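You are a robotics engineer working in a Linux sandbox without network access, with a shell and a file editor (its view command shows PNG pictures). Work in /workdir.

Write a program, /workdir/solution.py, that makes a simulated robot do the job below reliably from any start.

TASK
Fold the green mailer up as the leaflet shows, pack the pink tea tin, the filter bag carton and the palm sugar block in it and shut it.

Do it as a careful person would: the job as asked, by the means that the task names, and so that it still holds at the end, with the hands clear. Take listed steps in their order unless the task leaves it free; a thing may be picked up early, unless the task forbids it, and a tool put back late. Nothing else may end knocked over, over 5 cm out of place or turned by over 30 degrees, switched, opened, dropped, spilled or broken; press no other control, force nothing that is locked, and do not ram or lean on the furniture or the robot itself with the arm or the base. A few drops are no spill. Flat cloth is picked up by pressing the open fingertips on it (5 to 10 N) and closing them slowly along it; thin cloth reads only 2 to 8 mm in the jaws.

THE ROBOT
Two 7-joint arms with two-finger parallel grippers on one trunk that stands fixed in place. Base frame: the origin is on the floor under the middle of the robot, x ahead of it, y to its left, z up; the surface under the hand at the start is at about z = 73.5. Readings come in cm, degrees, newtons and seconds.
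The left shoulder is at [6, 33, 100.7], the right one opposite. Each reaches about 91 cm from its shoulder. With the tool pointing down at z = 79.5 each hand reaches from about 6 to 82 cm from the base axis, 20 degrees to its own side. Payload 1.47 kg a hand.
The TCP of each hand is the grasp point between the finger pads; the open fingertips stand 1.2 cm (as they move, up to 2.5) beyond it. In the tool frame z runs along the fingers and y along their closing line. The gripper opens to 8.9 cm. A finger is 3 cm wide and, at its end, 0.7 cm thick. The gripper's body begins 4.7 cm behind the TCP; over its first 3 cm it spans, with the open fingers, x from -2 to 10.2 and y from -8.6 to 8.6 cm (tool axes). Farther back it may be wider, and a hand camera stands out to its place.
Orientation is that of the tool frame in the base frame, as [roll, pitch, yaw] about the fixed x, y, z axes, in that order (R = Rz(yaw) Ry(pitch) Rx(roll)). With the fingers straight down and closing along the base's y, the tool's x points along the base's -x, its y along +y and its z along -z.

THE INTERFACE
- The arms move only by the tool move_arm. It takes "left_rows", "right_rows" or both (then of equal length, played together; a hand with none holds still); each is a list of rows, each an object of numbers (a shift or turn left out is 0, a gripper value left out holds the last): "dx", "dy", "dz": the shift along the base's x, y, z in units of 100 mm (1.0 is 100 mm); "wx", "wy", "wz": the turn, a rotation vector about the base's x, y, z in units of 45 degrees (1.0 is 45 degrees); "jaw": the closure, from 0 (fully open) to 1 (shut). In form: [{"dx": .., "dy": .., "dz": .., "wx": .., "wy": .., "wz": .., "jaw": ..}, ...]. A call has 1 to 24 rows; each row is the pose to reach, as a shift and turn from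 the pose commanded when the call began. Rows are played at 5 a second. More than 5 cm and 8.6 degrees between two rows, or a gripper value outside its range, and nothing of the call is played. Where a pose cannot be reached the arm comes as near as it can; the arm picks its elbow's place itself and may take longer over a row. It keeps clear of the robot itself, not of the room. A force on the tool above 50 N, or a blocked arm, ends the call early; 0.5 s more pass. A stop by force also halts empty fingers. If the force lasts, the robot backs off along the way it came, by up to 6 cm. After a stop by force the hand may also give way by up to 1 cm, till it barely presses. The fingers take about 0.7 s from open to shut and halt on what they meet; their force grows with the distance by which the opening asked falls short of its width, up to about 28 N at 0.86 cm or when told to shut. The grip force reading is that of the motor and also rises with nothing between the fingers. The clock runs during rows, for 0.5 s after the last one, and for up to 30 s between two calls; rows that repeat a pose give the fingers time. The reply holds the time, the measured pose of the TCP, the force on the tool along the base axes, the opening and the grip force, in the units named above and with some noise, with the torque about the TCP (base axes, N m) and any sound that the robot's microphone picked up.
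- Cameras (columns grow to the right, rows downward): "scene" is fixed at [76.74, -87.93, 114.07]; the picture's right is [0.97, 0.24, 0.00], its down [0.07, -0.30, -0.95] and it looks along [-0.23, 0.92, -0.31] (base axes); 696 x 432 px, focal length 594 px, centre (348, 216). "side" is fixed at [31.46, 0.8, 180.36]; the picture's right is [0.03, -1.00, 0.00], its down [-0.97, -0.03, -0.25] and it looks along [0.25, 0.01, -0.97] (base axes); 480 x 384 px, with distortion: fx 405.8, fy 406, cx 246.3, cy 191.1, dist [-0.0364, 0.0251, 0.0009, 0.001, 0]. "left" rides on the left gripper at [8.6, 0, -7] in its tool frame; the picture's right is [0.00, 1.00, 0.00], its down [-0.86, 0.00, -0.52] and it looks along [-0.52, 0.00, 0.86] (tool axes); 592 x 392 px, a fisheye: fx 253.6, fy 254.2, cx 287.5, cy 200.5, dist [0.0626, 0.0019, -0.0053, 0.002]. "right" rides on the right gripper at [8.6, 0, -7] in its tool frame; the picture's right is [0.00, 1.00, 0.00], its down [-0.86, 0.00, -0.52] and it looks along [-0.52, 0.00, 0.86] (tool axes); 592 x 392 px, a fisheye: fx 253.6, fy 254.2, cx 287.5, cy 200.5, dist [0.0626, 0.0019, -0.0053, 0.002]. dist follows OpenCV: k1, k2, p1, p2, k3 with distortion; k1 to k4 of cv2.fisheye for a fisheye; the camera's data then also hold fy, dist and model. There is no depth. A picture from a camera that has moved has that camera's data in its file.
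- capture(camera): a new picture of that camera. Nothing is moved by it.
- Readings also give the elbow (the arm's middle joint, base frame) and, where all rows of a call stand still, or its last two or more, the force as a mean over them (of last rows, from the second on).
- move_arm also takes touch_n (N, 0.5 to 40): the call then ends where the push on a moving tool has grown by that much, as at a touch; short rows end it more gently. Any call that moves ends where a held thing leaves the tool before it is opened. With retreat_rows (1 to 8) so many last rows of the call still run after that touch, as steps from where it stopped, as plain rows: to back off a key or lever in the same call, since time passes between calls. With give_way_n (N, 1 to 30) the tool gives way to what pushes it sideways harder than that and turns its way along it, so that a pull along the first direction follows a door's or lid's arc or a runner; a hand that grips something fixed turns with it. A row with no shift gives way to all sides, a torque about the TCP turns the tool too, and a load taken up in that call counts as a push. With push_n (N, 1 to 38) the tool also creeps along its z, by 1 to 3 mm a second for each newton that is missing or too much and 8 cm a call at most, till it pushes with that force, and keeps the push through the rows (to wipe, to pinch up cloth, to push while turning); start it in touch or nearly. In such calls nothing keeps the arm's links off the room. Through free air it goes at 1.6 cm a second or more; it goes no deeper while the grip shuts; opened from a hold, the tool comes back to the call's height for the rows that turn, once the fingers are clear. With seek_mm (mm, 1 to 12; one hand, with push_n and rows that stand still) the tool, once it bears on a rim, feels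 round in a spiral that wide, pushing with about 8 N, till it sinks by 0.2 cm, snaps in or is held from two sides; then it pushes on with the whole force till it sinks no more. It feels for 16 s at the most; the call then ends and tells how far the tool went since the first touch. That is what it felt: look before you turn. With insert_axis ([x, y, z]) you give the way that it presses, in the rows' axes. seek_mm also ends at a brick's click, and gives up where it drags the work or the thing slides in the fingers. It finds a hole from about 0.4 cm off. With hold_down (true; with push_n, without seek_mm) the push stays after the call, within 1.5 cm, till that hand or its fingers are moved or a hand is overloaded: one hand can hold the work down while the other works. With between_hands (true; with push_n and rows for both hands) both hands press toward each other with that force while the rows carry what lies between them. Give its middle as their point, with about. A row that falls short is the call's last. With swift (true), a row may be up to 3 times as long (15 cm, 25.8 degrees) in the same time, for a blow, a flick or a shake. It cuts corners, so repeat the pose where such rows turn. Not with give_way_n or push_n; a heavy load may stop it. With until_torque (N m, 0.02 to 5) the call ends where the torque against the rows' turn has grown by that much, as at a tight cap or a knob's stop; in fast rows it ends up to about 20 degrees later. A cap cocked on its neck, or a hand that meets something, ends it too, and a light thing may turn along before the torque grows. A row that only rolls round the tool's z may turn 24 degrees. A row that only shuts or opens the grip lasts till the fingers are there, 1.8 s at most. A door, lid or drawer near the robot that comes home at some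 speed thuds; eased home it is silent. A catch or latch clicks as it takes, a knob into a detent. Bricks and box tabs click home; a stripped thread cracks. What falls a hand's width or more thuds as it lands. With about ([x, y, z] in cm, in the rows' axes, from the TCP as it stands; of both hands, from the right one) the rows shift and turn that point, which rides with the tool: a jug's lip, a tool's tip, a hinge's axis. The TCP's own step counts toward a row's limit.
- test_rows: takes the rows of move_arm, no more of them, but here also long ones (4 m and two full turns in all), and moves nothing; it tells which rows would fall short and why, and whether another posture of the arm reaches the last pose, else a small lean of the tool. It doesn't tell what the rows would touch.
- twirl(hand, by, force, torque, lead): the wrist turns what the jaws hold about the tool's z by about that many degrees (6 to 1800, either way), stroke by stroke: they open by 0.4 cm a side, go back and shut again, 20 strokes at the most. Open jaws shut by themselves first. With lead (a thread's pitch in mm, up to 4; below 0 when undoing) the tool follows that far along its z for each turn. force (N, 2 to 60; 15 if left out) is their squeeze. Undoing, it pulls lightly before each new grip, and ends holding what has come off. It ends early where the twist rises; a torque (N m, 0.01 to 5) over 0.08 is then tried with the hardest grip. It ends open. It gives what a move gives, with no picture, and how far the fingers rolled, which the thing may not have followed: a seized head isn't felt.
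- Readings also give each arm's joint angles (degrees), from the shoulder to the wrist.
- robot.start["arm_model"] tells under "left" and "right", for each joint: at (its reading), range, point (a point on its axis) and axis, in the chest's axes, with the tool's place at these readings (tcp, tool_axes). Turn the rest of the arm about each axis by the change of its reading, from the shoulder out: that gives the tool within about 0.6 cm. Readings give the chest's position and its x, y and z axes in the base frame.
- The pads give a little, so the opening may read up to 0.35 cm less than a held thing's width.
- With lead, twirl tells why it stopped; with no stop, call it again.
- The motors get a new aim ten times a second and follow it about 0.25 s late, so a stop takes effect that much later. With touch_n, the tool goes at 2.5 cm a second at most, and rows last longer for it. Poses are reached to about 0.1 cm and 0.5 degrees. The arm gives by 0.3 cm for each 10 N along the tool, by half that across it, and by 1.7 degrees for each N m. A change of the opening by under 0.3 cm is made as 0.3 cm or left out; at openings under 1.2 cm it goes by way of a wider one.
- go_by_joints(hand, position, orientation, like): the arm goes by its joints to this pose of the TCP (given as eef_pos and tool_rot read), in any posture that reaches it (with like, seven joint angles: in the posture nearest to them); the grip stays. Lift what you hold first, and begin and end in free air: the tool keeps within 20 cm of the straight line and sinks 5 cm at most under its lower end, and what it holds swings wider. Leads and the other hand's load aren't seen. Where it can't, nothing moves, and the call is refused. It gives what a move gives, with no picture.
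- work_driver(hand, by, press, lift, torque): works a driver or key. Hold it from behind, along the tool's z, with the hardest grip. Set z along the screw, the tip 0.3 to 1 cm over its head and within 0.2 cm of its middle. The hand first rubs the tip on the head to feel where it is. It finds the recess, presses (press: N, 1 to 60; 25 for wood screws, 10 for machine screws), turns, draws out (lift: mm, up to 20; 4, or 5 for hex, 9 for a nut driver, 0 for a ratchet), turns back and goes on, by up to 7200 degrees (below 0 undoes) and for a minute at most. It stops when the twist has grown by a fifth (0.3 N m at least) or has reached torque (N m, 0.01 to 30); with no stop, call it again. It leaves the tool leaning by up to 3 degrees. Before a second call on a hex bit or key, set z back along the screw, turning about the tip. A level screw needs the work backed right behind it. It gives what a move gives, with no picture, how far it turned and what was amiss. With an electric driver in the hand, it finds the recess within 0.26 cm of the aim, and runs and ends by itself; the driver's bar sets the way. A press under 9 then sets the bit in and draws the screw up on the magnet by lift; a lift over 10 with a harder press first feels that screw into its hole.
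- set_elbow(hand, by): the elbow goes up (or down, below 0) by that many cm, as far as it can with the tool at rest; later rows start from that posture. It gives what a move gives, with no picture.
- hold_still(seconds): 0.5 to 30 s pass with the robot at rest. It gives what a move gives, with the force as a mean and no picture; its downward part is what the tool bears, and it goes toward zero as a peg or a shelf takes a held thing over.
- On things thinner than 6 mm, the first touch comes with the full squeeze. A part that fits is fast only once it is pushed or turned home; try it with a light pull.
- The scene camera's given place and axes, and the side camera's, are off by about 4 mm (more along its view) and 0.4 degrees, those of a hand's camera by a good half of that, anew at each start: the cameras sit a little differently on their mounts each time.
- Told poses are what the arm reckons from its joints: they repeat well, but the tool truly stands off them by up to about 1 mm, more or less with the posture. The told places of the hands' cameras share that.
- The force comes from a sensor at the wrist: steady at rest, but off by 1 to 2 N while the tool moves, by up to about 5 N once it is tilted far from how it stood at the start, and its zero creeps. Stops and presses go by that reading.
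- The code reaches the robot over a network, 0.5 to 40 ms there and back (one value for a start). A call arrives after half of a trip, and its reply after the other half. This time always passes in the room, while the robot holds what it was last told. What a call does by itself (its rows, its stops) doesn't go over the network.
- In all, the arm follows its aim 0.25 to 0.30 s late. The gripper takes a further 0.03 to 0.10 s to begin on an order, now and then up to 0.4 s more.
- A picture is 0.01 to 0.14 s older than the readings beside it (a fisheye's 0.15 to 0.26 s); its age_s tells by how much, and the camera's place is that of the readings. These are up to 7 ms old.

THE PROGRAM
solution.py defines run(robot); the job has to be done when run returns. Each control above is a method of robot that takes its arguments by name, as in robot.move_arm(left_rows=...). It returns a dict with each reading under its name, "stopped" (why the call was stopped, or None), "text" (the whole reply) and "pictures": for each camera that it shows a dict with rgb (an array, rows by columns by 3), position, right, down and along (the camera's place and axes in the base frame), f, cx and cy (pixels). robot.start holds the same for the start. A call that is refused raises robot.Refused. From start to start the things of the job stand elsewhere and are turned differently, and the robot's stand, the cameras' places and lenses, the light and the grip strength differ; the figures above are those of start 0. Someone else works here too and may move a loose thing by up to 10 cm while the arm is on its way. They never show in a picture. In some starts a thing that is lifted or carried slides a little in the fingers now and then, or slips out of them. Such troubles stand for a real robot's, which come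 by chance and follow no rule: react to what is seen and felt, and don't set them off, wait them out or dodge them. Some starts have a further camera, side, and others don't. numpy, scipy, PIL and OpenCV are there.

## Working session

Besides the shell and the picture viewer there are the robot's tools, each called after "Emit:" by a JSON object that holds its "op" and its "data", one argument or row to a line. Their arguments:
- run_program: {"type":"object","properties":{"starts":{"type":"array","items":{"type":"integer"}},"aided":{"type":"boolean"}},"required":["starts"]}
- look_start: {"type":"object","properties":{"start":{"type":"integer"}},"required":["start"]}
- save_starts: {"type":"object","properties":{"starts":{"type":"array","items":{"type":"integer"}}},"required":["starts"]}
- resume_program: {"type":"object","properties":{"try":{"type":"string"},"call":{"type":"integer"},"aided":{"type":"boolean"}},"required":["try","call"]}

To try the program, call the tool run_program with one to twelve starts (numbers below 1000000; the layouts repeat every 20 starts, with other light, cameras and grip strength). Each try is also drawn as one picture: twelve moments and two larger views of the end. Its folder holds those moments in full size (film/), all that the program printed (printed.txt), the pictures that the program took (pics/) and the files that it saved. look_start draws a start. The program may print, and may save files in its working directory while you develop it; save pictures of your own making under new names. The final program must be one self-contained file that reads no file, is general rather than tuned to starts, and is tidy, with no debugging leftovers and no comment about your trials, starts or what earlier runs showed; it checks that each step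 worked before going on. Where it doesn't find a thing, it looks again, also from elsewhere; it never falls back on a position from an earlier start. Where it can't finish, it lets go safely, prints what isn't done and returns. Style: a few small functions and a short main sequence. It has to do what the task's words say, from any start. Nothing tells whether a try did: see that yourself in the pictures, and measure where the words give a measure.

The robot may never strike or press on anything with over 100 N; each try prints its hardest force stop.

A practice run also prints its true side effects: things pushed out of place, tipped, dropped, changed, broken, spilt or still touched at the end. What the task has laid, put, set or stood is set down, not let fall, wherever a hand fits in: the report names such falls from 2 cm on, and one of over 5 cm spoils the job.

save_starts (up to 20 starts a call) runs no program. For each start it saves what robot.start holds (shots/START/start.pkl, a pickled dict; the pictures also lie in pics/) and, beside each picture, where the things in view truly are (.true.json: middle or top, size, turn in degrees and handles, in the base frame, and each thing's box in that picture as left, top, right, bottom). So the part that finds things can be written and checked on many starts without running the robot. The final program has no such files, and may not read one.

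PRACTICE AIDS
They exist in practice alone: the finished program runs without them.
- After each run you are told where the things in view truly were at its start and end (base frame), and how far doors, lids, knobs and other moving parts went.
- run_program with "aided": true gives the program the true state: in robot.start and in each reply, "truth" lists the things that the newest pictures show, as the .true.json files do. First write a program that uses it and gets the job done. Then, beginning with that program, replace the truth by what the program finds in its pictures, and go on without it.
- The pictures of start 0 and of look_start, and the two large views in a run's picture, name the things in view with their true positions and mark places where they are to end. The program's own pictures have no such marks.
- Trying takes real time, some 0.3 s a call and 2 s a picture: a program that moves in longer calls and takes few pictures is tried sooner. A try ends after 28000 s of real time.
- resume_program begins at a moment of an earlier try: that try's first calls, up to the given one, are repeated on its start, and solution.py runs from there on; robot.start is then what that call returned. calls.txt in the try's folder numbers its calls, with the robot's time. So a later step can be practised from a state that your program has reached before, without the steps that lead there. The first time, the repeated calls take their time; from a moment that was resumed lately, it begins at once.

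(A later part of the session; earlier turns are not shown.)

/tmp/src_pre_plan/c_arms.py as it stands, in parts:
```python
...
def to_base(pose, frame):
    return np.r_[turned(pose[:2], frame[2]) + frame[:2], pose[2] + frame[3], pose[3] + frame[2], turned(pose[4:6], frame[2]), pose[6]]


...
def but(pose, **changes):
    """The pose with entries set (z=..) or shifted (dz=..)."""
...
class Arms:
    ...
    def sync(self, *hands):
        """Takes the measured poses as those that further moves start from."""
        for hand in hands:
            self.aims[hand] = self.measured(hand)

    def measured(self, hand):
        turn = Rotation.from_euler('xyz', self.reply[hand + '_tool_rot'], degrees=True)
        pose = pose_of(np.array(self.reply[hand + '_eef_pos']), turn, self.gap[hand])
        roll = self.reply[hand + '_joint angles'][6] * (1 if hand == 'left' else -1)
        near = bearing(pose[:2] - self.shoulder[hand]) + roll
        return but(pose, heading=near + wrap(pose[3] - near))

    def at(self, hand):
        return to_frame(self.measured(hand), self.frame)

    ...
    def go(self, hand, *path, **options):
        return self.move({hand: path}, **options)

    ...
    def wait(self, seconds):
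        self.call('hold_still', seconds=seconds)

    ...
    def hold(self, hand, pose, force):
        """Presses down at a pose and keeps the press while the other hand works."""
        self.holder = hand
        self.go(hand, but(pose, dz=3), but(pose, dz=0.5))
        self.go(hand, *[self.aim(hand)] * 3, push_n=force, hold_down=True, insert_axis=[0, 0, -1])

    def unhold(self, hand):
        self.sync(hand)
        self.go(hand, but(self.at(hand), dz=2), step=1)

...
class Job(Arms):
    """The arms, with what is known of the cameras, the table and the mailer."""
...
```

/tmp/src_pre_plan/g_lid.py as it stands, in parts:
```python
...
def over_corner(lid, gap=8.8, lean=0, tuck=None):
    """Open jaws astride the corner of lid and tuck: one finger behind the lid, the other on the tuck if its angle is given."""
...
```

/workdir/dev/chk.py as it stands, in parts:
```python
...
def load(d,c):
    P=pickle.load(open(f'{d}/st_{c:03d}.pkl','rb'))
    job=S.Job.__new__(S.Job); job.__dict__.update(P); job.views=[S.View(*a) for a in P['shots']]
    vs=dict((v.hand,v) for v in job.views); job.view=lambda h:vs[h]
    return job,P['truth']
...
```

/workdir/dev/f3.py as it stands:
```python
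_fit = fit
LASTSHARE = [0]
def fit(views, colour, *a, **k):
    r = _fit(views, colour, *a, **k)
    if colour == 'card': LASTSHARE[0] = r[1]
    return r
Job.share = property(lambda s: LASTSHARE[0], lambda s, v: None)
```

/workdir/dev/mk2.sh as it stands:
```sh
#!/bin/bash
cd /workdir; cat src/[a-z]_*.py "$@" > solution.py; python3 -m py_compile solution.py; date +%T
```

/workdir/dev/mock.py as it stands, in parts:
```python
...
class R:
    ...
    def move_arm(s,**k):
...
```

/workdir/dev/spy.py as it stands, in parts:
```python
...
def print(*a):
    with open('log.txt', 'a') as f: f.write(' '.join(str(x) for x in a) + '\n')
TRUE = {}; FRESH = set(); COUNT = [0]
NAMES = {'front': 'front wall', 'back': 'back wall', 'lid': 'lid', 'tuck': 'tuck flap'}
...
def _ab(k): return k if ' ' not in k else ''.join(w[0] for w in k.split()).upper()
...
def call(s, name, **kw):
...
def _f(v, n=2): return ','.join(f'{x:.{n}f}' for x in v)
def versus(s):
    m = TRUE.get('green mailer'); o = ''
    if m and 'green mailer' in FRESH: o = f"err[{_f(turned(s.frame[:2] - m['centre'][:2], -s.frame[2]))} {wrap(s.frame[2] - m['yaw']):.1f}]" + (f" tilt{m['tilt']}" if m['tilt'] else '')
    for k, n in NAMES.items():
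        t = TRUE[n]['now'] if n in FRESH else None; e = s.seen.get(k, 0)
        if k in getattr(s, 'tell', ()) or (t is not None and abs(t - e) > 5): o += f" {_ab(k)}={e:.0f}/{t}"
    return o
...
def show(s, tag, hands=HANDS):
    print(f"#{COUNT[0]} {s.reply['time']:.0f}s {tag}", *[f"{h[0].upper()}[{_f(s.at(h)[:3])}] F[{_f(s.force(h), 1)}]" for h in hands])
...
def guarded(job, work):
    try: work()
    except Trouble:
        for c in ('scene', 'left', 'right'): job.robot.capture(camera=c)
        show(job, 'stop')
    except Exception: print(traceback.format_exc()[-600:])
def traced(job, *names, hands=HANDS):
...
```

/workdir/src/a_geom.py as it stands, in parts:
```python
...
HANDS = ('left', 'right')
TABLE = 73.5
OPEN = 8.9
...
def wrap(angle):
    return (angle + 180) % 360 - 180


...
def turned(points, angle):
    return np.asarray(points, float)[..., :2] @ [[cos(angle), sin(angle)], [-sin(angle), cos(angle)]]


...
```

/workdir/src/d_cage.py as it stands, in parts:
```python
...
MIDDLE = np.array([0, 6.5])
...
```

Emit:
{"op": "resume_program", "data": {
  "try": "112_start216",
  "call": 403,
  "aided": true
}}

```text
start 216: the program ran to its end; ended at 723 s after 48 calls; force stops 0; side effects: mailer lid is still touched; mailer flap is still touched; mailer right side is still touched; mailer right roll is still touched; picture: runs/115_start216/film.png
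truly, at the start (base frame, cm): green mailer middle [50.2, 12.3, 73.6], turned 1.0 degrees; pink tea tin middle [57.5, -29.0, 75.4], turned 13.0 degrees; green mailer inside top [50.2, 12.7, 73.8], turned 1.0 degrees; filter bag carton middle [56.1, -20.1, 75.3], turned 4.0 degrees; palm sugar block middle [54.7, -11.2, 75.3], turned 12.0 degrees; green mailer left outer wall middle [37.7, 12.0, 73.6], turned to -0.0 degrees (shut 90.0, open 0.0); green mailer left back ear middle [38.4, 21.0, 73.6], turned to 0.0 degrees (shut 90.0, open 0.0); green mailer back wall middle [50.0, 21.4, 73.6], turned to -0.0 degrees (shut 90.0, open 0.0); green mailer left wall top middle [34.2, 11.9, 73.6], turned to -0.0 degrees (shut 90.0, open 0.0); green mailer left inner wall middle [30.8, 11.9, 73.6], turned to -0.0 degrees (shut 90.0, open 0.0); green mailer left front ear middle [38.8, 3.1, 73.6], turned to -0.0 degrees (shut 90.0, open 0.0); green mailer front wall middle [50.4, 3.3, 73.6], turned to 0.0 degrees (shut 90.0, open 0.0); green mailer left lid wing middle [39.3, 30.1, 73.6], turned to 0.0 degrees (shut 90.0, open 0.0); green mailer lid middle [49.8, 30.3, 73.6], turned to -0.0 degrees (shut 90.0, open 0.0); green mailer right back ear middle [61.6, 21.5, 73.6], turned to 0.0 degrees (shut 90.0, open 0.0); green mailer right outer wall middle [62.7, 12.6, 73.6], turned to -0.0 degrees (shut 90.0, open 0.0)
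truly, at the end (base frame, cm): green mailer middle [47.9, 17.5, 73.6], turned -90.0 degrees; pink tea tin middle [51.0, 16.4, 74.8], turned 91.0 degrees; green mailer inside top [48.3, 17.5, 73.8], turned -90.0 degrees; filter bag carton middle [45.6, 16.2, 74.7], turned 90.0 degrees; palm sugar block middle [48.2, 22.9, 74.7], turned 179.0 degrees; green mailer right wall top middle [47.9, 8.6, 80.0], turned to 83.4 degrees (shut 90.0, open 0.0); green mailer right lid wing middle [47.6, 9.2, 79.9], turned to 89.0 degrees (shut 90.0, open 0.0); green mailer right outer wall middle [47.9, 8.2, 76.8], turned to 90.4 degrees (shut 90.0, open 0.0); green mailer right inner wall middle [47.9, 8.9, 76.9], turned to 95.9 degrees (shut 90.0, open 0.0); green mailer tuck flap middle [43.6, 17.5, 81.3], turned to 121.5 degrees (shut 90.0, open 0.0); green mailer right front ear middle [44.7, 8.5, 76.7], turned to 90.0 degrees (shut 90.0, open 0.0); green mailer right back ear middle [51.2, 8.5, 76.7], turned to 90.5 degrees (shut 90.0, open 0.0); green mailer lid middle [48.5, 17.5, 82.0], turned to 69.2 degrees (shut 90.0, open 0.0); green mailer front wall middle [42.0, 17.5, 76.8], turned to 90.1 degrees (shut 90.0, open 0.0); green mailer back wall middle [53.8, 17.5, 76.8], turned to 89.8 degrees (shut 90.0, open 0.0); green mailer left lid wing middle [47.5, 25.6, 79.9], turned to 91.5 degrees (shut 90.0, open 0.0)
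truly, parts that move: green mailer left outer wall turns from 90 (shut) to 0 (open) degrees: -0 at the start, -0.3 to 90.4 on the way, 89.6 at the end; green mailer left back ear turns from 90 (shut) to 0 (open) degrees: 0 at the start, -50.6 to 155.7 on the way, 89.5 at the end; green mailer back wall turns from 90 (shut) to 0 (open) degrees: -0 at the start, -0 to 153.8 on the way, 89.8 at the end; green mailer left wall top turns from 90 (shut) to 0 (open) degrees: -0 at the start, -0.4 to 99.2 on the way, 92.6 at the end; green mailer left inner wall turns from 90 (shut) to 0 (open) degrees: -0 at the start, -0 to 110.1 on the way, 86.7 at the end; green mailer left front ear turns from 90 (shut) to 0 (open) degrees: -0 at the start, -45.7 to 152.6 on the way, 89.5 at the end; green mailer front wall turns from 90 (shut) to 0 (open) degrees: 0 at the start, 0 to 151.4 on the way, 90.1 at the end; green mailer left lid wing turns from 90 (shut) to 0 (open) degrees: 0 at the start, 0 to 156.6 on the way, 91.5 at the end
```

```bash
cd /workdir; cat runs/115_start216/log.txt | cut -c1-220; cat /tmp/p3.txt
```

```text
[ 47.73369877  17.42615048 -89.97328846  73.5       ] err[-0.03,-0.07 0.0] front=0/90.1 back=0/91.2 lid=0/51.5 tuck=0/60.3 LW=0/91.5 RFE=0/90.0 RBE=0/90.0 RW=0/88.9 RO=0/90.4 RT=0/83.4 RI=0/95.9 [ 8.88178420e-16  1.33226
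  3.78539071e-01  9.21493026e-02  0.00000000e+00]
front=90.1 back=91.2 lid=51.5 tuck=60.3 LW=91.5 RFE=90.0 RBE=90.0 RW=88.9 RO=90.4 RT=83.4 RI=95.9
#7 711s L1423 L[4.53,-3.22,12.21] F[-1,-1,1] o4.9 R[10.15,0.03,6.00] F[4,-4,18] o8.9 lid=52.0 tuck=67.2 back=91.2 LW=91.5 RW=88.9
#11 713s L1423 L[4.57,-3.04,12.05] F[-0,-1,2] o4.5 R[10.15,0.04,6.00] F[4,-4,18] o8.9 lid=52.4 tuck=78.9 back=91.2 LW=91.5 RW=88.9
#15 714s L1423 L[4.57,-2.96,11.71] F[-2,-3,2] o4.2 R[10.15,0.04,5.99] F[4,-4,18] o8.9 lid=53.2 tuck=90.1 back=91.1 LW=91.5 RW=88.9
#19 715s L1423 L[4.57,-2.76,11.61] F[-1,-3,3] o3.7 R[10.15,0.04,5.99] F[3,-4,18] o8.9 lid=54.0 tuck=101.0 back=90.6 LW=91.5 RW=88.9
#23 716s L1423 L[4.58,-2.54,11.42] F[-1,-4,3] o3.3 R[10.15,0.05,5.99] F[3,-4,18] o8.9 lid=55.3 tuck=111.8 back=89.6 LW=91.5 RW=88.9
#27 718s L1423 L[4.61,-2.34,11.30] F[-0,-4,3] o2.9 R[10.15,0.05,5.98] F[3,-4,18] o8.9 lid=55.8 tuck=121.4 back=89.2 LW=91.5 RW=88.9
#31 719s L1425 L[4.67,-2.52,10.97] F[0,-3,3] o2.9 R[10.15,0.06,5.98] F[3,-4,18] o9.0 lid=57.4 tuck=120.9 back=89.3 LW=91.5 RW=88.9
#35 720s L1425 L[4.67,-2.76,10.39] F[1,-3,2] o3.0 R[10.15,0.06,5.98] F[3,-4,17] o9.0 lid=60.8 tuck=121.2 back=89.2 LW=91.5 RW=88.9
#39 721s L1425 L[4.65,-2.84,9.98] F[-0,-3,3] o3.0 R[10.16,0.08,5.99] F[3,-4,18] o9.0 lid=63.6 tuck=122.1 back=89.1 LW=91.5 RW=89.0
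#43 722s L1425 L[4.62,-3.03,9.51] F[1,-2,1] o2.9 R[10.15,0.09,5.98] F[3,-3,17] o9.0 lid=66.1 tuck=122.0 back=89.7 LW=91.5 RW=89.0
#47 723s L1425 L[4.63,-3.20,8.98] F[0,-2,2] o3.0 R[10.15,0.10,5.98] F[3,-3,17] o9.0 lid=69.2 tuck=121.5 back=89.8 LW=91.5 RW=89.0
200 112112112 | 201 221222221 | 202 223221222 | 203 111111111 | 204 232232232 | 205 222221222 | 206 119113112 | 207 332232331 | 208 111112112 | 209 229222229 | 210 333333332 | 211 229243221 | 212 112112111 | 213 211221222 | 214 101191192 | 215 331331332 | 216 112112113 | 217 333333332 | 218 229292222 | 219 224222222 | 
fail 8 [0, 3, 5] of 180 487 s
206 2 [ 59.  19. -40.] [ 59.  19. -40.]
209 2 [  66.   26. -156.] [  66.   26. -156.]
209 2 [  64.   31. -136.] [  64.   31. -136.]
211 2 [64. 22. -7.] [64. 22. -7.]
214 1 [ 63.  10. -14.] [ 63.  10. -14.]
214 1 [ 61.   7. -16.] [ 61.   7. -16.]
218 2 [  64.   32. -167.] [  64.   32. -167.]
218 1 [ 56.  32. -44.] [ 56.  32. -44.]
```

```bash
cd /workdir; cat > dev/t_r216.py <<'E'
def run(robot):
    robot.start = {'chest position': [0, 0, 100.7], **robot.start}
    job = Job(robot); job.gap['left'] = over_corner(53, tuck=123)[6]; job.sync(*HANDS)
    job.frame = np.array([47.73369877, 17.42615048, -89.97328846, TABLE])
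    job.aims['left'] = to_base(over_corner(53, tuck=123), job.frame)
    show(job, 'start')
    for c in ('scene', 'left', 'right'): job.call('capture', camera=c)
    print(*[f"{_ab(k)}={TRUE[NAMES[k]]['now']}" for k in NAMES if NAMES[k] in FRESH])
    traced(job, 'lid', 'tuck', 'back', 'left wing', 'right wing')
    def work():
        r = job.go('left', *[over_corner(lid, tuck=123) for lid in (56, 59, 62, 65, 68)], touch_n=8)
        print(r, job.reply['stopped'])
    guarded(job, work)
E
dev/mk2.sh dev/spy.py dev/f2.py dev/f3.py dev/t_r216.py; python3 - <<'E'
import pickle,numpy as np
exec(open('/workdir/dev/rooms.py').read().split("if __name__")[0])
for n in range(200,220):
    room,fr=pickle.load(open(f'/tmp/room_{n}.pkl','rb')); f=fr[0]
    print(n, (f[:2]+turned(MIDDLE,f[2])).round(), round(f[2]), {k:np.round(v).tolist() for k,v in room.items() if k in('near','far','board')})
E
```

```text
01:18:07
200 [48.  6.] 23 {'near': 31.0, 'far': 79.0, 'board': -18.0}
201 [49.  8.] -126 {'near': 27.0, 'far': 74.0, 'board': -10.0}
202 [55. 17.] -83 {'near': 32.0, 'far': 84.0, 'board': -10.0}
203 [45. 16.] -47 {'near': 22.0, 'far': 71.0, 'board': -20.0}
204 [48. 21.] -121 {'near': 28.0, 'far': 76.0, 'board': -4.0}
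205 [54.  6.] -111 {'near': 32.0, 'far': 87.0, 'board': -12.0}
206 [63. 20.] 10 {'near': 42.0, 'far': 96.0, 'board': 0.0}
207 [49. 16.] -127 {'near': 28.0, 'far': 81.0, 'board': -10.0}
208 [56. 14.] 6 {'near': 32.0, 'far': 82.0, 'board': -18.0}
209 [65. 24.] -62 {'near': 42.0, 'far': 94.0, 'board': -6.0}
210 [50. 30.] -133 {'near': 22.0, 'far': 74.0, 'board': 3.0}
211 [67. 26.] -99 {'near': 42.0, 'far': 97.0, 'board': -4.0}
212 [44. 16.] 67 {'near': 23.0, 'far': 80.0, 'board': -8.0}
213 [53. 16.] -80 {'near': 28.0, 'far': 80.0, 'board': -14.0}
214 [57. 15.] -4 {'near': 38.0, 'far': 92.0, 'board': -20.0}
215 [43. 21.] -155 {'near': 22.0, 'far': 78.0, 'board': -3.0}
216 [50. 19.] 1 {'near': 32.0, 'far': 86.0, 'board': -6.0}
217 [62.  4.] -132 {'near': 32.0, 'far': 84.0, 'board': -17.0}
218 [62. 26.] -58 {'near': 32.0, 'far': 86.0, 'board': -6.0}
219 [46. 27.] -40 {'near': 28.0, 'far': 83.0, 'board': 4.0}
```

Emit:
{"op": "resume_program", "data": {
  "try": "112_start216",
  "call": 404,
  "aided": true
}}

```text
start 216: the program ran to its end; ended at 713 s after 7 calls; force stops 0; side effects: mailer lid is still touched; mailer flap is still touched; mailer right side is still touched; mailer right roll is still touched; picture: runs/116_start216/film.png
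truly, at the start (base frame, cm): green mailer middle [50.2, 12.3, 73.6], turned 1.0 degrees; pink tea tin middle [57.5, -29.0, 75.4], turned 13.0 degrees; green mailer inside top [50.2, 12.7, 73.8], turned 1.0 degrees; filter bag carton middle [56.1, -20.1, 75.3], turned 4.0 degrees; palm sugar block middle [54.7, -11.2, 75.3], turned 12.0 degrees; green mailer left outer wall middle [37.7, 12.0, 73.6], turned to -0.0 degrees (shut 90.0, open 0.0); green mailer left back ear middle [38.4, 21.0, 73.6], turned to 0.0 degrees (shut 90.0, open 0.0); green mailer back wall middle [50.0, 21.4, 73.6], turned to -0.0 degrees (shut 90.0, open 0.0); green mailer left wall top middle [34.2, 11.9, 73.6], turned to -0.0 degrees (shut 90.0, open 0.0); green mailer left inner wall middle [30.8, 11.9, 73.6], turned to -0.0 degrees (shut 90.0, open 0.0); green mailer left front ear middle [38.8, 3.1, 73.6], turned to -0.0 degrees (shut 90.0, open 0.0); green mailer front wall middle [50.4, 3.3, 73.6], turned to 0.0 degrees (shut 90.0, open 0.0); green mailer left lid wing middle [39.3, 30.1, 73.6], turned to 0.0 degrees (shut 90.0, open 0.0); green mailer lid middle [49.8, 30.3, 73.6], turned to -0.0 degrees (shut 90.0, open 0.0); green mailer right back ear middle [61.6, 21.5, 73.6], turned to 0.0 degrees (shut 90.0, open 0.0); green mailer right outer wall middle [62.7, 12.6, 73.6], turned to -0.0 degrees (shut 90.0, open 0.0)
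truly, at the end (base frame, cm): green mailer middle [48.1, 17.5, 73.6], turned -90.0 degrees; filter bag carton middle [45.8, 16.2, 74.7], turned 90.0 degrees; palm sugar block middle [48.4, 22.8, 74.7], turned 179.0 degrees; green mailer right wall top middle [48.1, 8.6, 80.0], turned to 83.4 degrees (shut 90.0, open 0.0); green mailer right lid wing middle [47.7, 9.2, 79.8], turned to 89.0 degrees (shut 90.0, open 0.0); green mailer right outer wall middle [48.0, 8.2, 76.8], turned to 90.4 degrees (shut 90.0, open 0.0); green mailer right inner wall middle [48.1, 8.9, 76.9], turned to 95.9 degrees (shut 90.0, open 0.0); green mailer tuck flap middle [43.5, 17.5, 81.2], turned to 114.8 degrees (shut 90.0, open 0.0); green mailer lid middle [48.7, 17.5, 82.0], turned to 69.8 degrees (shut 90.0, open 0.0); green mailer front wall middle [42.2, 17.5, 76.8], turned to 90.1 degrees (shut 90.0, open 0.0); green mailer back wall middle [54.0, 17.5, 76.8], turned to 89.5 degrees (shut 90.0, open 0.0); green mailer left lid wing middle [47.8, 25.6, 79.8], turned to 91.5 degrees (shut 90.0, open 0.0); green mailer left wall top middle [48.1, 26.5, 79.9], turned to 92.3 degrees (shut 90.0, open 0.0); green mailer left inner wall middle [48.1, 26.1, 76.8], turned to 87.1 degrees (shut 90.0, open 0.0); green mailer left outer wall middle [48.1, 26.8, 76.8], turned to 89.6 degrees (shut 90.0, open 0.0); order board middle [56.1, -20.1, 73.9], turned 9.0 degrees
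truly, parts that move: green mailer left outer wall turns from 90 (shut) to 0 (open) degrees: -0 at the start, -0 to 89.6 on the way, 89.6 at the end; green mailer left back ear turns from 90 (shut) to 0 (open) degrees: 0 at the start, 0 to 0 on the way, 0 at the end; green mailer back wall turns from 90 (shut) to 0 (open) degrees: -0 at the start, -0 to 91.2 on the way, 89.5 at the end; green mailer left wall top turns from 90 (shut) to 0 (open) degrees: -0 at the start, -0 to 92.5 on the way, 92.3 at the end; green mailer left inner wall turns from 90 (shut) to 0 (open) degrees: -0 at the start, -0 to 87.1 on the way, 87.1 at the end; green mailer left front ear turns from 90 (shut) to 0 (open) degrees: -0 at the start, -0 to 89.5 on the way, 89.5 at the end; green mailer front wall turns from 90 (shut) to 0 (open) degrees: 0 at the start, 0 to 90.1 on the way, 90.1 at the end; green mailer left lid wing turns from 90 (shut) to 0 (open) degrees: 0 at the start, 0 to 91.5 on the way, 91.5 at the end
```

```bash
cd /workdir; cat runs/116_start216/log.txt | cut -c1-260; ls runs/116_start216/pics | tail; ls runs/112_start216/pics | awk -F_ '{print $1}' | uniq | tail -30 | tr '\n' ' '
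```

```text
#0 711s start L[4.48,-2.43,11.38] F[-0.7,-4.7,3.3] R[10.13,0.13,5.99] F[2.8,-3.4,18.3]
front=90.1 back=88.8 lid=57.8 tuck=115.3 LFE=89.5 LW=91.5 LT=92.3 LI=87.0 RFE=90.0 RW=88.9 RO=90.4 RT=83.4 RI=95.9
#7 713s L1420 L[4.53,-3.37,9.05] F[-1,-3,2] o2.9 R[10.12,0.16,5.97] F[2,-3,18] o9.0 lid=69.8 tuck=114.8 back=89.5 LW=91.5 RW=89.0
True None
457_left.json
457_left.png
458_right.json
458_right.png
460_scene.json
460_scene.png
461_left.json
461_left.png
462_right.json
462_right.png
407 409 410 416 417 423 424 426 427 429 430 436 437 443 444 446 447 450 451 461 462 466 467 469 470 473 474 487 488 491 
```

```bash
cd /workdir; ls runs/112_start216 runs/112_start216/film; cat runs/112_start216/printed.txt; sed -n 404,475p runs/112_start216/calls.txt | grep -v capture | tr '\n' ';'; echo; cat runs/112_start218/printed.txt
```

```text
runs/112_start216:
calls.txt
film
film.png
pics
printed.txt
solution.py

runs/112_start216/film:
00_0s.png
01_38s.png
02_66s.png
03_100s.png
04_130s.png
05_194s.png
06_242s.png
07_338s.png
08_428s.png
09_592s.png
10_694s.png
11_772s.png
shut: the tuck does not go in
The mailer is folded, packed and shut.
404 710.8 s move_arm;405 712.4 s move_arm;406 714.4 s move_arm;407 717.7 s move_arm;408 718.7 s move_arm;409 720.5 s move_arm;410 722.5 s go_by_joints;411 724.7 s go_by_joints;414 728.1 s go_by_joints;415 730.2 s go_by_joints;418 733.7 s move_arm;421 735.6 s move_arm;422 736.8 s move_arm;425 743.2 s move_arm;426 745.6 s move_arm;427 748.0 s move_arm;428 749.8 s move_arm;429 752.2 s move_arm;430 757.7 s hold_still;431 759.9 s move_arm;432 760.9 s move_arm;433 761.9 s move_arm;434 763.8 s move_arm;435 765.8 s go_by_joints;436 767.1 s go_by_joints;439 770.1 s move_arm;441 772.3 s move_arm;
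shut: a move fell short: stopped in row 8 (right hand): the force on the tool passed its limit at 50 N (the readings are from after the stop); the commanded pose is now the measured one
The mailer is folded, packed and shut.
```

```bash
cd /workdir; cat > dev/t_rlook.py <<'E'
def run(robot):
    print(robot.start['text'][:900])
    robot.start = {'chest position': [0, 0, 100.7], **robot.start}
    job = Job(robot); job.sync(*HANDS)
    for c in ('scene', 'left', 'right'): job.call('capture', camera=c)
    m = TRUE['green mailer']; job.frame = np.r_[m['centre'][:2], m['yaw'], TABLE]
    show(job, 'start')
    print(*[f"{_ab(k)}={TRUE[NAMES[k]]['now']}" for k in NAMES if NAMES[k] in FRESH])
E
dev/mk2.sh dev/spy.py dev/f2.py dev/f3.py dev/t_rlook.py
```

```text
01:19:36
```

Emit:
{"op": "resume_program", "data": {
  "try": "112_start216",
  "call": 405,
  "aided": true
}}

```text
start 216: the program ran to its end; ended at 713 s after 3 calls; force stops 1, the hardest at 50 N; side effects: mailer lid is still touched; mailer flap is still touched; mailer right roll is still touched; picture: runs/117_start216/film.png
truly, at the start (base frame, cm): green mailer middle [50.2, 12.3, 73.6], turned 1.0 degrees; pink tea tin middle [57.5, -29.0, 75.4], turned 13.0 degrees; green mailer inside top [50.2, 12.7, 73.8], turned 1.0 degrees; filter bag carton middle [56.1, -20.1, 75.3], turned 4.0 degrees; palm sugar block middle [54.7, -11.2, 75.3], turned 12.0 degrees; green mailer left outer wall middle [37.7, 12.0, 73.6], turned to -0.0 degrees (shut 90.0, open 0.0); green mailer left back ear middle [38.4, 21.0, 73.6], turned to 0.0 degrees (shut 90.0, open 0.0); green mailer back wall middle [50.0, 21.4, 73.6], turned to -0.0 degrees (shut 90.0, open 0.0); green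 mailer left wall top middle [34.2, 11.9, 73.6], turned to -0.0 degrees (shut 90.0, open 0.0); green mailer left inner wall middle [30.8, 11.9, 73.6], turned to -0.0 degrees (shut 90.0, open 0.0); green mailer left front ear middle [38.8, 3.1, 73.6], turned to -0.0 degrees (shut 90.0, open 0.0); green mailer front wall middle [50.4, 3.3, 73.6], turned to 0.0 degrees (shut 90.0, open 0.0); green mailer left lid wing middle [39.3, 30.1, 73.6], turned to 0.0 degrees (shut 90.0, open 0.0); green mailer lid middle [49.8, 30.3, 73.6], turned to -0.0 degrees (shut 90.0, open 0.0); green mailer right back ear middle [61.6, 21.5, 73.6], turned to 0.0 degrees (shut 90.0, open 0.0); green mailer right outer wall middle [62.7, 12.6, 73.6], turned to -0.0 degrees (shut 90.0, open 0.0)
truly, at the end (base frame, cm): green mailer middle [48.7, 17.5, 73.6], turned -90.0 degrees; filter bag carton middle [46.3, 16.3, 74.7], turned 90.0 degrees; palm sugar block middle [49.0, 22.9, 74.7], turned 179.0 degrees; green mailer right wall top middle [48.6, 8.6, 80.0], turned to 83.4 degrees (shut 90.0, open 0.0); green mailer right lid wing middle [48.2, 9.3, 80.3], turned to 88.9 degrees (shut 90.0, open 0.0); green mailer right outer wall middle [48.6, 8.2, 76.8], turned to 89.8 degrees (shut 90.0, open 0.0); green mailer right inner wall middle [48.6, 8.9, 76.9], turned to 95.9 degrees (shut 90.0, open 0.0); green mailer tuck flap middle [43.8, 17.6, 82.0], turned to 109.0 degrees (shut 90.0, open 0.0); green mailer lid middle [49.3, 17.5, 82.4], turned to 63.8 degrees (shut 90.0, open 0.0); green mailer front wall middle [42.8, 17.6, 76.8], turned to 90.1 degrees (shut 90.0, open 0.0); green mailer back wall middle [54.5, 17.5, 76.8], turned to 90.9 degrees (shut 90.0, open 0.0); green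 mailer left lid wing middle [48.2, 25.7, 80.3], turned to 91.5 degrees (shut 90.0, open 0.0); green mailer left wall top middle [48.7, 26.6, 79.9], turned to 92.1 degrees (shut 90.0, open 0.0); green mailer left front ear middle [45.4, 26.6, 76.7], turned to 89.5 degrees (shut 90.0, open 0.0); green mailer left inner wall middle [48.7, 26.2, 76.8], turned to 87.2 degrees (shut 90.0, open 0.0); green mailer left outer wall middle [48.7, 26.9, 76.8], turned to 89.6 degrees (shut 90.0, open 0.0)
truly, parts that move: green mailer left outer wall turns from 90 (shut) to 0 (open) degrees: -0 at the start, -0 to 89.6 on the way, 89.6 at the end; green mailer left back ear turns from 90 (shut) to 0 (open) degrees: 0 at the start, 0 to 0 on the way, 0 at the end; green mailer back wall turns from 90 (shut) to 0 (open) degrees: -0 at the start, -0 to 91.2 on the way, 90.9 at the end; green mailer left wall top turns from 90 (shut) to 0 (open) degrees: -0 at the start, -0 to 92.5 on the way, 92.1 at the end; green mailer left inner wall turns from 90 (shut) to 0 (open) degrees: -0 at the start, -0 to 87.2 on the way, 87.2 at the end; green mailer left front ear turns from 90 (shut) to 0 (open) degrees: -0 at the start, -0 to 89.5 on the way, 89.5 at the end; green mailer front wall turns from 90 (shut) to 0 (open) degrees: 0 at the start, 0 to 90.1 on the way, 90.1 at the end; green mailer left lid wing turns from 90 (shut) to 0 (open) degrees: 0 at the start, 0 to 91.5 on the way, 91.5 at the end
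```

Emit:
{"op": "resume_program", "data": {
  "try": "112_start218",
  "call": 402,
  "aided": true
}}

```text
start 218: the program ran to its end; ended at 687 s after 3 calls; force stops 1, the hardest at 50 N; side effects: mailer lid is still touched; mailer flap is still touched; mailer right roll is still touched; picture: runs/118_start218/film.png
truly, at the start (base frame, cm): green mailer middle [56.0, 22.9, 73.6], turned -58.0 degrees; pink tea tin middle [58.8, -12.5, 75.4], turned 141.0 degrees; green mailer inside top [56.4, 23.1, 73.8], turned -58.0 degrees; filter bag carton middle [52.7, -19.2, 75.3], turned 132.0 degrees; palm sugar block middle [46.7, -25.8, 75.3], turned 140.0 degrees; green mailer front wall middle [48.4, 18.1, 73.6], turned to 0.0 degrees (shut 90.0, open 0.0); order board middle [52.7, -19.2, 73.9], turned 137.0 degrees; green mailer left front ear middle [42.3, 28.1, 73.6], turned to -0.0 degrees (shut 90.0, open 0.0); green mailer left outer wall middle [49.4, 33.5, 73.6], turned to -0.0 degrees (shut 90.0, open 0.0); green mailer right front ear middle [54.6, 8.3, 73.6], turned to -0.0 degrees (shut 90.0, open 0.0); green mailer left wall top middle [47.6, 36.5, 73.6], turned to 0.0 degrees (shut 90.0, open 0.0); green mailer left inner wall middle [45.8, 39.4, 73.6], turned to 0.0 degrees (shut 90.0, open 0.0); green mailer right outer wall middle [62.6, 12.3, 73.6], turned to -0.0 degrees (shut 90.0, open 0.0); green mailer back wall middle [63.7, 27.7, 73.6], turned to -0.0 degrees (shut 90.0, open 0.0); green mailer left back ear middle [57.5, 37.5, 73.6], turned to 0.0 degrees (shut 90.0, open 0.0); green mailer right wall top middle [64.4, 9.3, 73.6], turned to 0.0 degrees (shut 90.0, open 0.0)
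truly, at the end (base frame, cm): green mailer middle [48.7, 17.4, 73.7], turned -89.0 degrees; pink tea tin middle [51.7, 16.3, 74.8], turned -88.0 degrees; green mailer inside top [49.1, 17.4, 73.8], turned -89.0 degrees; filter bag carton middle [46.5, 15.8, 74.7], turned -89.0 degrees; green mailer right wall top middle [48.9, 8.4, 80.0], turned to 87.9 degrees (shut 90.0, open 0.0); green mailer right lid wing middle [48.5, 9.1, 81.3], turned to 89.1 degrees (shut 90.0, open 0.0); green mailer right outer wall middle [48.9, 8.0, 76.8], turned to 89.8 degrees (shut 90.0, open 0.0); green mailer right inner wall middle [48.9, 8.8, 76.9], turned to 91.5 degrees (shut 90.0, open 0.0); green mailer tuck flap middle [45.1, 17.3, 83.5], turned to 126.0 degrees (shut 90.0, open 0.0); green mailer right front ear middle [45.6, 8.3, 76.7], turned to 89.6 degrees (shut 90.0, open 0.0); green mailer right back ear middle [52.1, 8.4, 76.6], turned to 89.6 degrees (shut 90.0, open 0.0); green mailer lid middle [49.7, 17.4, 83.2], turned to 54.9 degrees (shut 90.0, open 0.0); green mailer front wall middle [42.8, 17.3, 76.8], turned to 89.9 degrees (shut 90.0, open 0.0); green mailer back wall middle [54.6, 17.5, 76.8], turned to 91.2 degrees (shut 90.0, open 0.0); green mailer left lid wing middle [48.3, 25.6, 81.3], turned to 89.4 degrees (shut 90.0, open 0.0); green mailer left wall top middle [48.6, 26.4, 79.9], turned to 92.0 degrees (shut 90.0, open 0.0)
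truly, parts that move: green mailer front wall turns from 90 (shut) to 0 (open) degrees: 0 at the start, 0 to 153.5 on the way, 89.9 at the end; green mailer left front ear turns from 90 (shut) to 0 (open) degrees: -0 at the start, -53.5 to 149.1 on the way, 89.5 at the end; green mailer left outer wall turns from 90 (shut) to 0 (open) degrees: -0 at the start, -0.4 to 90.4 on the way, 89.6 at the end; green mailer right front ear turns from 90 (shut) to 0 (open) degrees: -0 at the start, -53.5 to 149 on the way, 89.6 at the end; green mailer left wall top turns from 90 (shut) to 0 (open) degrees: 0 at the start, -0.5 to 98 on the way, 92 at the end; green mailer left inner wall turns from 90 (shut) to 0 (open) degrees: 0 at the start, 0 to 106.7 on the way, 86.8 at the end; green mailer right outer wall turns from 90 (shut) to 0 (open) degrees: -0 at the start, -0 to 90.4 on the way, 89.8 at the end; green mailer back wall turns from 90 (shut) to 0 (open) degrees: -0 at the start, -0 to 154 on the way, 91.2 at the end
```

```bash
cd /workdir; cat runs/117_start216/log.txt | grep -v "joint\|elbow\|chest" | cut -c1-260; cat runs/118_start218/log.txt | grep -v "joint\|elbow\|chest" | cut -c1-260; grep -n "def hold" -A6 src/c_arms.py
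```

```text
time: 712.4
left_eef_pos: [43.47, 13.61, 85.34]
left_tool_rot: [145.6, 12.0, 81.9]
left_force: [-1.0, 0.4, 0.7]
left_moment: [0.05, -0.19, 0.08]
left_opening: 2.99
left_grip_force: 4.8
right_eef_pos: [47.97, 6.76, 80.62]
right_tool_rot: [-179.7, 26.3, -89.7]
right_force: [1.2, -1.0, 0.5]
right_moment: [0.15, 0.11, 0.06]
right_opening: 8.87
right_grip_force: 0.4
stops so far: 1, the hardest at 50 N
stopped in row 5 (right hand): the force on the tool passed its limit at 50 N (the readings are from after the stop); the command
#3 712s start L[4.50,-3.91,9.85] F[-0.4,-1.0,0.7] R[10.20,-0.73,6.04] F[1.0,1.2,0.5]
front=90.1 back=90.9 lid=63.8 tuck=109.0 LFE=89.5 LW=91.5 LO=89.6 LT=92.1 LI=87.2 RW=88.9 RO=89.8 RT=83.4 RI=95.9
time: 687.3
left_eef_pos: [45.12, 13.6, 87.26]
left_tool_rot: [163.1, 14.1, 86.5]
left_force: [1.9, -0.1, 1.4]
left_moment: [0.02, -0.1, -0.01]
left_opening: 2.74
left_grip_force: 11.2
right_eef_pos: [48.73, 6.74, 80.76]
right_tool_rot: [179.8, 26.1, -89.6]
right_force: [-1.2, -2.7, 3.5]
right_moment: [0.1, -0.01, 0.05]
right_opening: 8.88
right_grip_force: 0.2
stops so far: 1, the hardest at 50 N
stopped in row 8 (right hand): the force on the tool passed its limit at 50 N (the readings are from after the stop); the com
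#3 687s start L[4.37,-2.97,11.46] F[0.1,1.9,1.4] R[10.13,-0.15,6.18] F[2.7,-1.2,3.5]
front=89.9 back=91.2 lid=54.9 tuck=126.0 LW=89.4 LT=92.0 RFE=89.6 RBE=89.6 RW=89.1 RO=89.8 RT=87.9 RI=91.5
201:    def hold(self, hand, pose, force):
202-        """Presses down at a pose and keeps the press while the other hand works."""
203-        self.holder = hand
204-        self.go(hand, but(pose, dz=3), but(pose, dz=0.5))
205-        self.go(hand, *[self.aim(hand)] * 3, push_n=force, hold_down=True, insert_axis=[0, 0, -1])
206-
207-    def unhold(self, hand):
```

```bash
cd /workdir; cat > dev/t_r218.py <<'E'
def run(robot):
    robot.start = {'chest position': [0, 0, 100.7], **robot.start}
    job = Job(robot); job.gap['left'] = 6; job.sync(*HANDS)
    base, pose = job.measured('left'), over_corner(53, 6, -20)
    yaw = wrap(base[3] - pose[3]); job.frame = np.r_[base[:2] - turned(pose[:2], yaw), yaw, TABLE]
    job.aims['left'] = to_base(pose, job.frame)
    show(job, 'start'); print(job.reply['right_moment'])
    def work():
        job.go('left', *[over_corner(53, tuck=tuck) for tuck in (65, 77, 89, 101, 112, 123)])
        show(job, 'curl'); print(job.reply['right_moment'])
        for i in range(4):
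            job.call('capture', camera='right'); show(job, 'c'); print(job.reply['right_moment'])
        job.call('capture', camera='left'); job.call('capture', camera='scene')
        print(versus(job), *[f"{_ab(k)}={TRUE[NAMES[k]]['now']}" for k in NAMES if NAMES[k] in FRESH])
        for i in range(4):
            job.wait(0.5); show(job, 'w'); print(job.reply['right_moment'])
    guarded(job, work)
E
dev/mk2.sh dev/spy.py dev/f2.py dev/f3.py dev/t_r218.py
```

```text
01:34:48
```

Emit:
{"op": "resume_program", "data": {
  "try": "112_start218",
  "call": 401,
  "aided": true
}}

```text
start 218: the program ran to its end; ended at 692 s after 11 calls; force stops 0; side effects: mailer lid is still touched; mailer flap is still touched; mailer right side is still touched; mailer right roll is still touched; picture: runs/119_start218/film.png
truly, at the start (base frame, cm): green mailer middle [56.0, 22.9, 73.6], turned -58.0 degrees; pink tea tin middle [58.8, -12.5, 75.4], turned 141.0 degrees; green mailer inside top [56.4, 23.1, 73.8], turned -58.0 degrees; filter bag carton middle [52.7, -19.2, 75.3], turned 132.0 degrees; palm sugar block middle [46.7, -25.8, 75.3], turned 140.0 degrees; green mailer front wall middle [48.4, 18.1, 73.6], turned to 0.0 degrees (shut 90.0, open 0.0); order board middle [52.7, -19.2, 73.9], turned 137.0 degrees; green mailer left front ear middle [42.3, 28.1, 73.6], turned to -0.0 degrees (shut 90.0, open 0.0); green mailer left outer wall middle [49.4, 33.5, 73.6], turned to -0.0 degrees (shut 90.0, open 0.0); green mailer right front ear middle [54.6, 8.3, 73.6], turned to -0.0 degrees (shut 90.0, open 0.0); green mailer left wall top middle [47.6, 36.5, 73.6], turned to 0.0 degrees (shut 90.0, open 0.0); green mailer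 left inner wall middle [45.8, 39.4, 73.6], turned to 0.0 degrees (shut 90.0, open 0.0); green mailer right outer wall middle [62.6, 12.3, 73.6], turned to -0.0 degrees (shut 90.0, open 0.0); green mailer back wall middle [63.7, 27.7, 73.6], turned to -0.0 degrees (shut 90.0, open 0.0); green mailer left back ear middle [57.5, 37.5, 73.6], turned to 0.0 degrees (shut 90.0, open 0.0); green mailer right wall top middle [64.4, 9.3, 73.6], turned to 0.0 degrees (shut 90.0, open 0.0)
truly, at the end (base frame, cm): green mailer middle [48.7, 17.4, 73.6], turned -89.0 degrees; pink tea tin middle [51.6, 16.3, 74.8], turned -88.0 degrees; green mailer inside top [49.1, 17.4, 73.8], turned -89.0 degrees; filter bag carton middle [46.4, 15.8, 74.7], turned -89.0 degrees; palm sugar block middle [48.9, 22.4, 74.7], turned 179.0 degrees; green mailer right wall top middle [48.8, 8.4, 80.0], turned to 87.9 degrees (shut 90.0, open 0.0); green mailer right lid wing middle [48.7, 9.1, 81.4], turned to 89.1 degrees (shut 90.0, open 0.0); green mailer right outer wall middle [48.8, 8.1, 76.8], turned to 90.4 degrees (shut 90.0, open 0.0); green mailer right inner wall middle [48.7, 8.8, 76.9], turned to 91.4 degrees (shut 90.0, open 0.0); green mailer tuck flap middle [45.0, 17.3, 83.7], turned to 118.9 degrees (shut 90.0, open 0.0); green mailer right front ear middle [45.5, 8.4, 76.7], turned to 90.0 degrees (shut 90.0, open 0.0); green mailer right back ear middle [52.1, 8.4, 76.7], turned to 90.1 degrees (shut 90.0, open 0.0); green mailer lid middle [50.0, 17.4, 83.3], turned to 56.1 degrees (shut 90.0, open 0.0); green mailer front wall middle [42.8, 17.3, 76.8], turned to 89.9 degrees (shut 90.0, open 0.0); green mailer back wall middle [54.6, 17.4, 76.8], turned to 88.9 degrees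 (shut 90.0, open 0.0); green mailer left lid wing middle [48.5, 25.6, 81.4], turned to 89.4 degrees (shut 90.0, open 0.0)
truly, parts that move: green mailer front wall turns from 90 (shut) to 0 (open) degrees: 0 at the start, 0 to 153.5 on the way, 89.9 at the end; green mailer left front ear turns from 90 (shut) to 0 (open) degrees: -0 at the start, -53.5 to 149.1 on the way, 89.5 at the end; green mailer left outer wall turns from 90 (shut) to 0 (open) degrees: -0 at the start, -0.4 to 90.4 on the way, 89.6 at the end; green mailer right front ear turns from 90 (shut) to 0 (open) degrees: -0 at the start, -53.5 to 149 on the way, 90 at the end; green mailer left wall top turns from 90 (shut) to 0 (open) degrees: 0 at the start, -0.5 to 98 on the way, 92.2 at the end; green mailer left inner wall turns from 90 (shut) to 0 (open) degrees: 0 at the start, 0 to 106.7 on the way, 86.8 at the end; green mailer right outer wall turns from 90 (shut) to 0 (open) degrees: -0 at the start, -0 to 90.4 on the way, 90.4 at the end; green mailer back wall turns from 90 (shut) to 0 (open) degrees: -0 at the start, -0 to 154 on the way, 88.9 at the end
```

```bash
cd /workdir; cat runs/119_start218/log.txt | cut -c1-260; ls runs/119_start218/pics | grep png| tail -6
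```

```text
#0 685s start L[4.50,-3.36,13.04] F[0.1,0.5,1.9] R[10.27,0.08,6.10] F[3.1,-4.7,17.2]
[0.27, 0.49, 0.11]
#1 687s curl L[4.49,-2.36,11.47] F[-0.5,-4.4,3.6] R[10.25,0.17,6.04] F[1.3,-2.9,17.3]
[0.29, 0.3, 0.02]
#2 687s c L[4.49,-2.36,11.47] F[-0.5,-4.4,3.6] R[10.25,0.17,6.04] F[1.3,-2.9,17.3]
[0.29, 0.3, 0.02]
#3 687s c L[4.49,-2.36,11.47] F[-0.5,-4.4,3.6] R[10.25,0.17,6.04] F[1.3,-2.9,17.3]
[0.29, 0.3, 0.02]
#4 687s c L[4.49,-2.36,11.47] F[-0.5,-4.4,3.6] R[10.25,0.17,6.04] F[1.3,-2.9,17.3]
[0.29, 0.3, 0.02]
#5 687s c L[4.49,-2.36,11.47] F[-0.5,-4.4,3.6] R[10.25,0.17,6.04] F[1.3,-2.9,17.3]
[0.29, 0.3, 0.02]
err[-0.08,-0.24 0.1] front=0/89.9 back=0/88.9 lid=0/56.0 tuck=0/118.9 LW=0/89.4 LT=0/92.2 RFE=0/90.0 RBE=0/90.1 RW=0/89.1 RO=0/90.4 RT=0/87.9 RI=0/91.4 front=89.9 back=88.9 lid=56.0 tuck=118.9 LW=89.4 LT=92.2 RFE=90.0 RBE=90.1 RW=89.1 RO=90.4 RT=87.9 RI=91.4
#8 688s w L[4.49,-2.34,11.44] F[0.0,-3.2,3.3] R[10.25,0.18,6.04] F[1.7,-3.0,17.6]
[0.28, 0.26, 0.0]
#9 690s w L[4.49,-2.34,11.44] F[-0.3,-3.7,3.4] R[10.24,0.20,6.04] F[1.8,-3.0,17.9]
[0.28, 0.26, 0.01]
#10 690s w L[4.49,-2.33,11.44] F[-0.4,-3.6,3.1] R[10.24,0.20,6.04] F[1.7,-2.9,17.8]
[0.27, 0.27, 0.02]
#11 692s w L[4.48,-2.33,11.44] F[-0.5,-3.5,3.3] R[10.24,0.20,6.04] F[1.7,-2.8,17.7]
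[0.28, 0.26, 0.02]
452_right.png
453_right.png
454_right.png
455_right.png
456_left.png
457_scene.png
```

```bash
cd /workdir; cat > dev/t_hold.py <<'E'
def run(robot):
    robot.start = {'chest position': [0, 0, 100.7], **robot.start}
    r = robot.move_arm(left_rows=[{'dx': 0}])
    robot.start = {**robot.start, **r}
    job = Job(robot); job.sync(*HANDS); rng = np.random.default_rng(1)
    for k in range(24):
        gap, force = [(OPEN, 18), (6.5, 18)][k % 2]
        job.unhold('right')
        job.call('capture', camera='scene'); m = TRUE['green mailer']
        job.frame = np.r_[m['centre'][:2] + rng.normal(0, 0.08, 2), m['yaw'] + rng.normal(0, 0.3), TABLE]
        lid = TRUE['lid']['now']; first = min(lid - 10, 45); o = f"{k} gap{gap} lid{lid} tuck{TRUE['tuck flap']['now']} box{m['centre'][:2]}"
        try:
            job.hold('right', [10.35, 0, 6.2, 0, 25, 0, gap], force)
            arc = [over_corner(lid, lean=-10) for lid in np.linspace(first, 53, 14)]
            job.go('left', but(arc[0], z=25), *arc, over_corner(53, 6, -20))
            job.go('left', *[over_corner(53, tuck=tuck) for tuck in (65, 77, 89, 101, 112, 123, 123, 123)])
            o += f" L{_f(job.force('left'), 0)} R{_f(job.force('right'), 0)} at{_f(job.at('right')[:3])}"
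            if not job.go('left', *[over_corner(lid, tuck=123) for lid in (56, 59, 62, 65)], touch_n=8): o += ' STOP ' + job.reply['stopped'][:50]
        except Trouble: o += ' TR'
        print(o)
        job.sync('left')
        job.go('left', over_corner(53, 6, -10), over_corner(45, 8.8, -10), over_corner(25, 8.8, -10), but(over_corner(20), z=26))
E
dev/mk2.sh dev/spy.py dev/f2.py dev/f3.py dev/t_hold.py
```

```text
01:48:40
```

Emit:
{"op": "resume_program", "data": {
  "try": "112_start218",
  "call": 400,
  "aided": true
}}

```text
start 218: the program ran to its end; ended at 1070 s after 206 calls; force stops 0; side effects: mailer right side is still touched; mailer right roll is still touched; picture: runs/120_start218/film.png
truly, at the start (base frame, cm): green mailer middle [56.0, 22.9, 73.6], turned -58.0 degrees; pink tea tin middle [58.8, -12.5, 75.4], turned 141.0 degrees; green mailer inside top [56.4, 23.1, 73.8], turned -58.0 degrees; filter bag carton middle [52.7, -19.2, 75.3], turned 132.0 degrees; palm sugar block middle [46.7, -25.8, 75.3], turned 140.0 degrees; green mailer front wall middle [48.4, 18.1, 73.6], turned to 0.0 degrees (shut 90.0, open 0.0); order board middle [52.7, -19.2, 73.9], turned 137.0 degrees; green mailer left front ear middle [42.3, 28.1, 73.6], turned to -0.0 degrees (shut 90.0, open 0.0); green mailer left outer wall middle [49.4, 33.5, 73.6], turned to -0.0 degrees (shut 90.0, open 0.0); green mailer right front ear middle [54.6, 8.3, 73.6], turned to -0.0 degrees (shut 90.0, open 0.0); green mailer left wall top middle [47.6, 36.5, 73.6], turned to 0.0 degrees (shut 90.0, open 0.0); green mailer left inner wall middle [45.8, 39.4, 73.6], turned to 0.0 degrees (shut 90.0, open 0.0); green mailer right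 outer wall middle [62.6, 12.3, 73.6], turned to -0.0 degrees (shut 90.0, open 0.0); green mailer back wall middle [63.7, 27.7, 73.6], turned to -0.0 degrees (shut 90.0, open 0.0); green mailer left back ear middle [57.5, 37.5, 73.6], turned to 0.0 degrees (shut 90.0, open 0.0); green mailer right wall top middle [64.4, 9.3, 73.6], turned to 0.0 degrees (shut 90.0, open 0.0)
truly, at the end (base frame, cm): green mailer middle [54.2, 21.4, 73.6], turned -85.0 degrees; pink tea tin middle [57.3, 20.4, 74.8], turned -82.0 degrees; green mailer inside top [54.6, 21.4, 73.8], turned -85.0 degrees; filter bag carton middle [52.0, 19.5, 74.7], turned -84.0 degrees; palm sugar block middle [54.1, 26.7, 74.7], turned -176.0 degrees; green mailer right wall top middle [55.0, 12.5, 80.0], turned to 87.9 degrees (shut 90.0, open 0.0); green mailer right lid wing middle [55.2, 13.2, 82.9], turned to 89.0 degrees (shut 90.0, open 0.0); green mailer right outer wall middle [55.1, 12.1, 76.8], turned to 90.4 degrees (shut 90.0, open 0.0); green mailer right inner wall middle [55.0, 12.8, 76.9], turned to 91.5 degrees (shut 90.0, open 0.0); green mailer right front ear middle [51.8, 12.1, 76.7], turned to 90.0 degrees (shut 90.0, open 0.0); green mailer right back ear middle [58.3, 12.7, 76.6], turned to 90.1 degrees (shut 90.0, open 0.0); green mailer lid middle [56.3, 21.6, 84.3], turned to 39.6 degrees (shut 90.0, open 0.0); green mailer front wall middle [48.3, 20.8, 76.8], turned to 89.9 degrees (shut 90.0, open 0.0); green mailer tuck flap middle [50.0, 21.0, 87.6], turned to 72.9 degrees (shut 90.0, open 0.0); green mailer back wall middle [60.0, 21.9, 76.8], turned to 90.8 degrees (shut 90.0, open 0.0); green mailer left lid wing middle [53.7, 29.6, 82.9], turned to 88.9 degrees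 (shut 90.0, open 0.0)
truly, parts that move: green mailer front wall turns from 90 (shut) to 0 (open) degrees: 0 at the start, 0 to 153.5 on the way, 89.9 at the end; green mailer left front ear turns from 90 (shut) to 0 (open) degrees: -0 at the start, -53.5 to 149.1 on the way, 89.5 at the end; green mailer left outer wall turns from 90 (shut) to 0 (open) degrees: -0 at the start, -0.4 to 90.4 on the way, 89.6 at the end; green mailer right front ear turns from 90 (shut) to 0 (open) degrees: -0 at the start, -53.5 to 149 on the way, 90 at the end; green mailer left wall top turns from 90 (shut) to 0 (open) degrees: 0 at the start, -0.5 to 98 on the way, 92.5 at the end; green mailer left inner wall turns from 90 (shut) to 0 (open) degrees: 0 at the start, 0 to 106.7 on the way, 91.4 at the end; green mailer right outer wall turns from 90 (shut) to 0 (open) degrees: -0 at the start, -0 to 90.4 on the way, 90.4 at the end; green mailer back wall turns from 90 (shut) to 0 (open) degrees: -0 at the start, -0 to 154 on the way, 90.8 at the end
```

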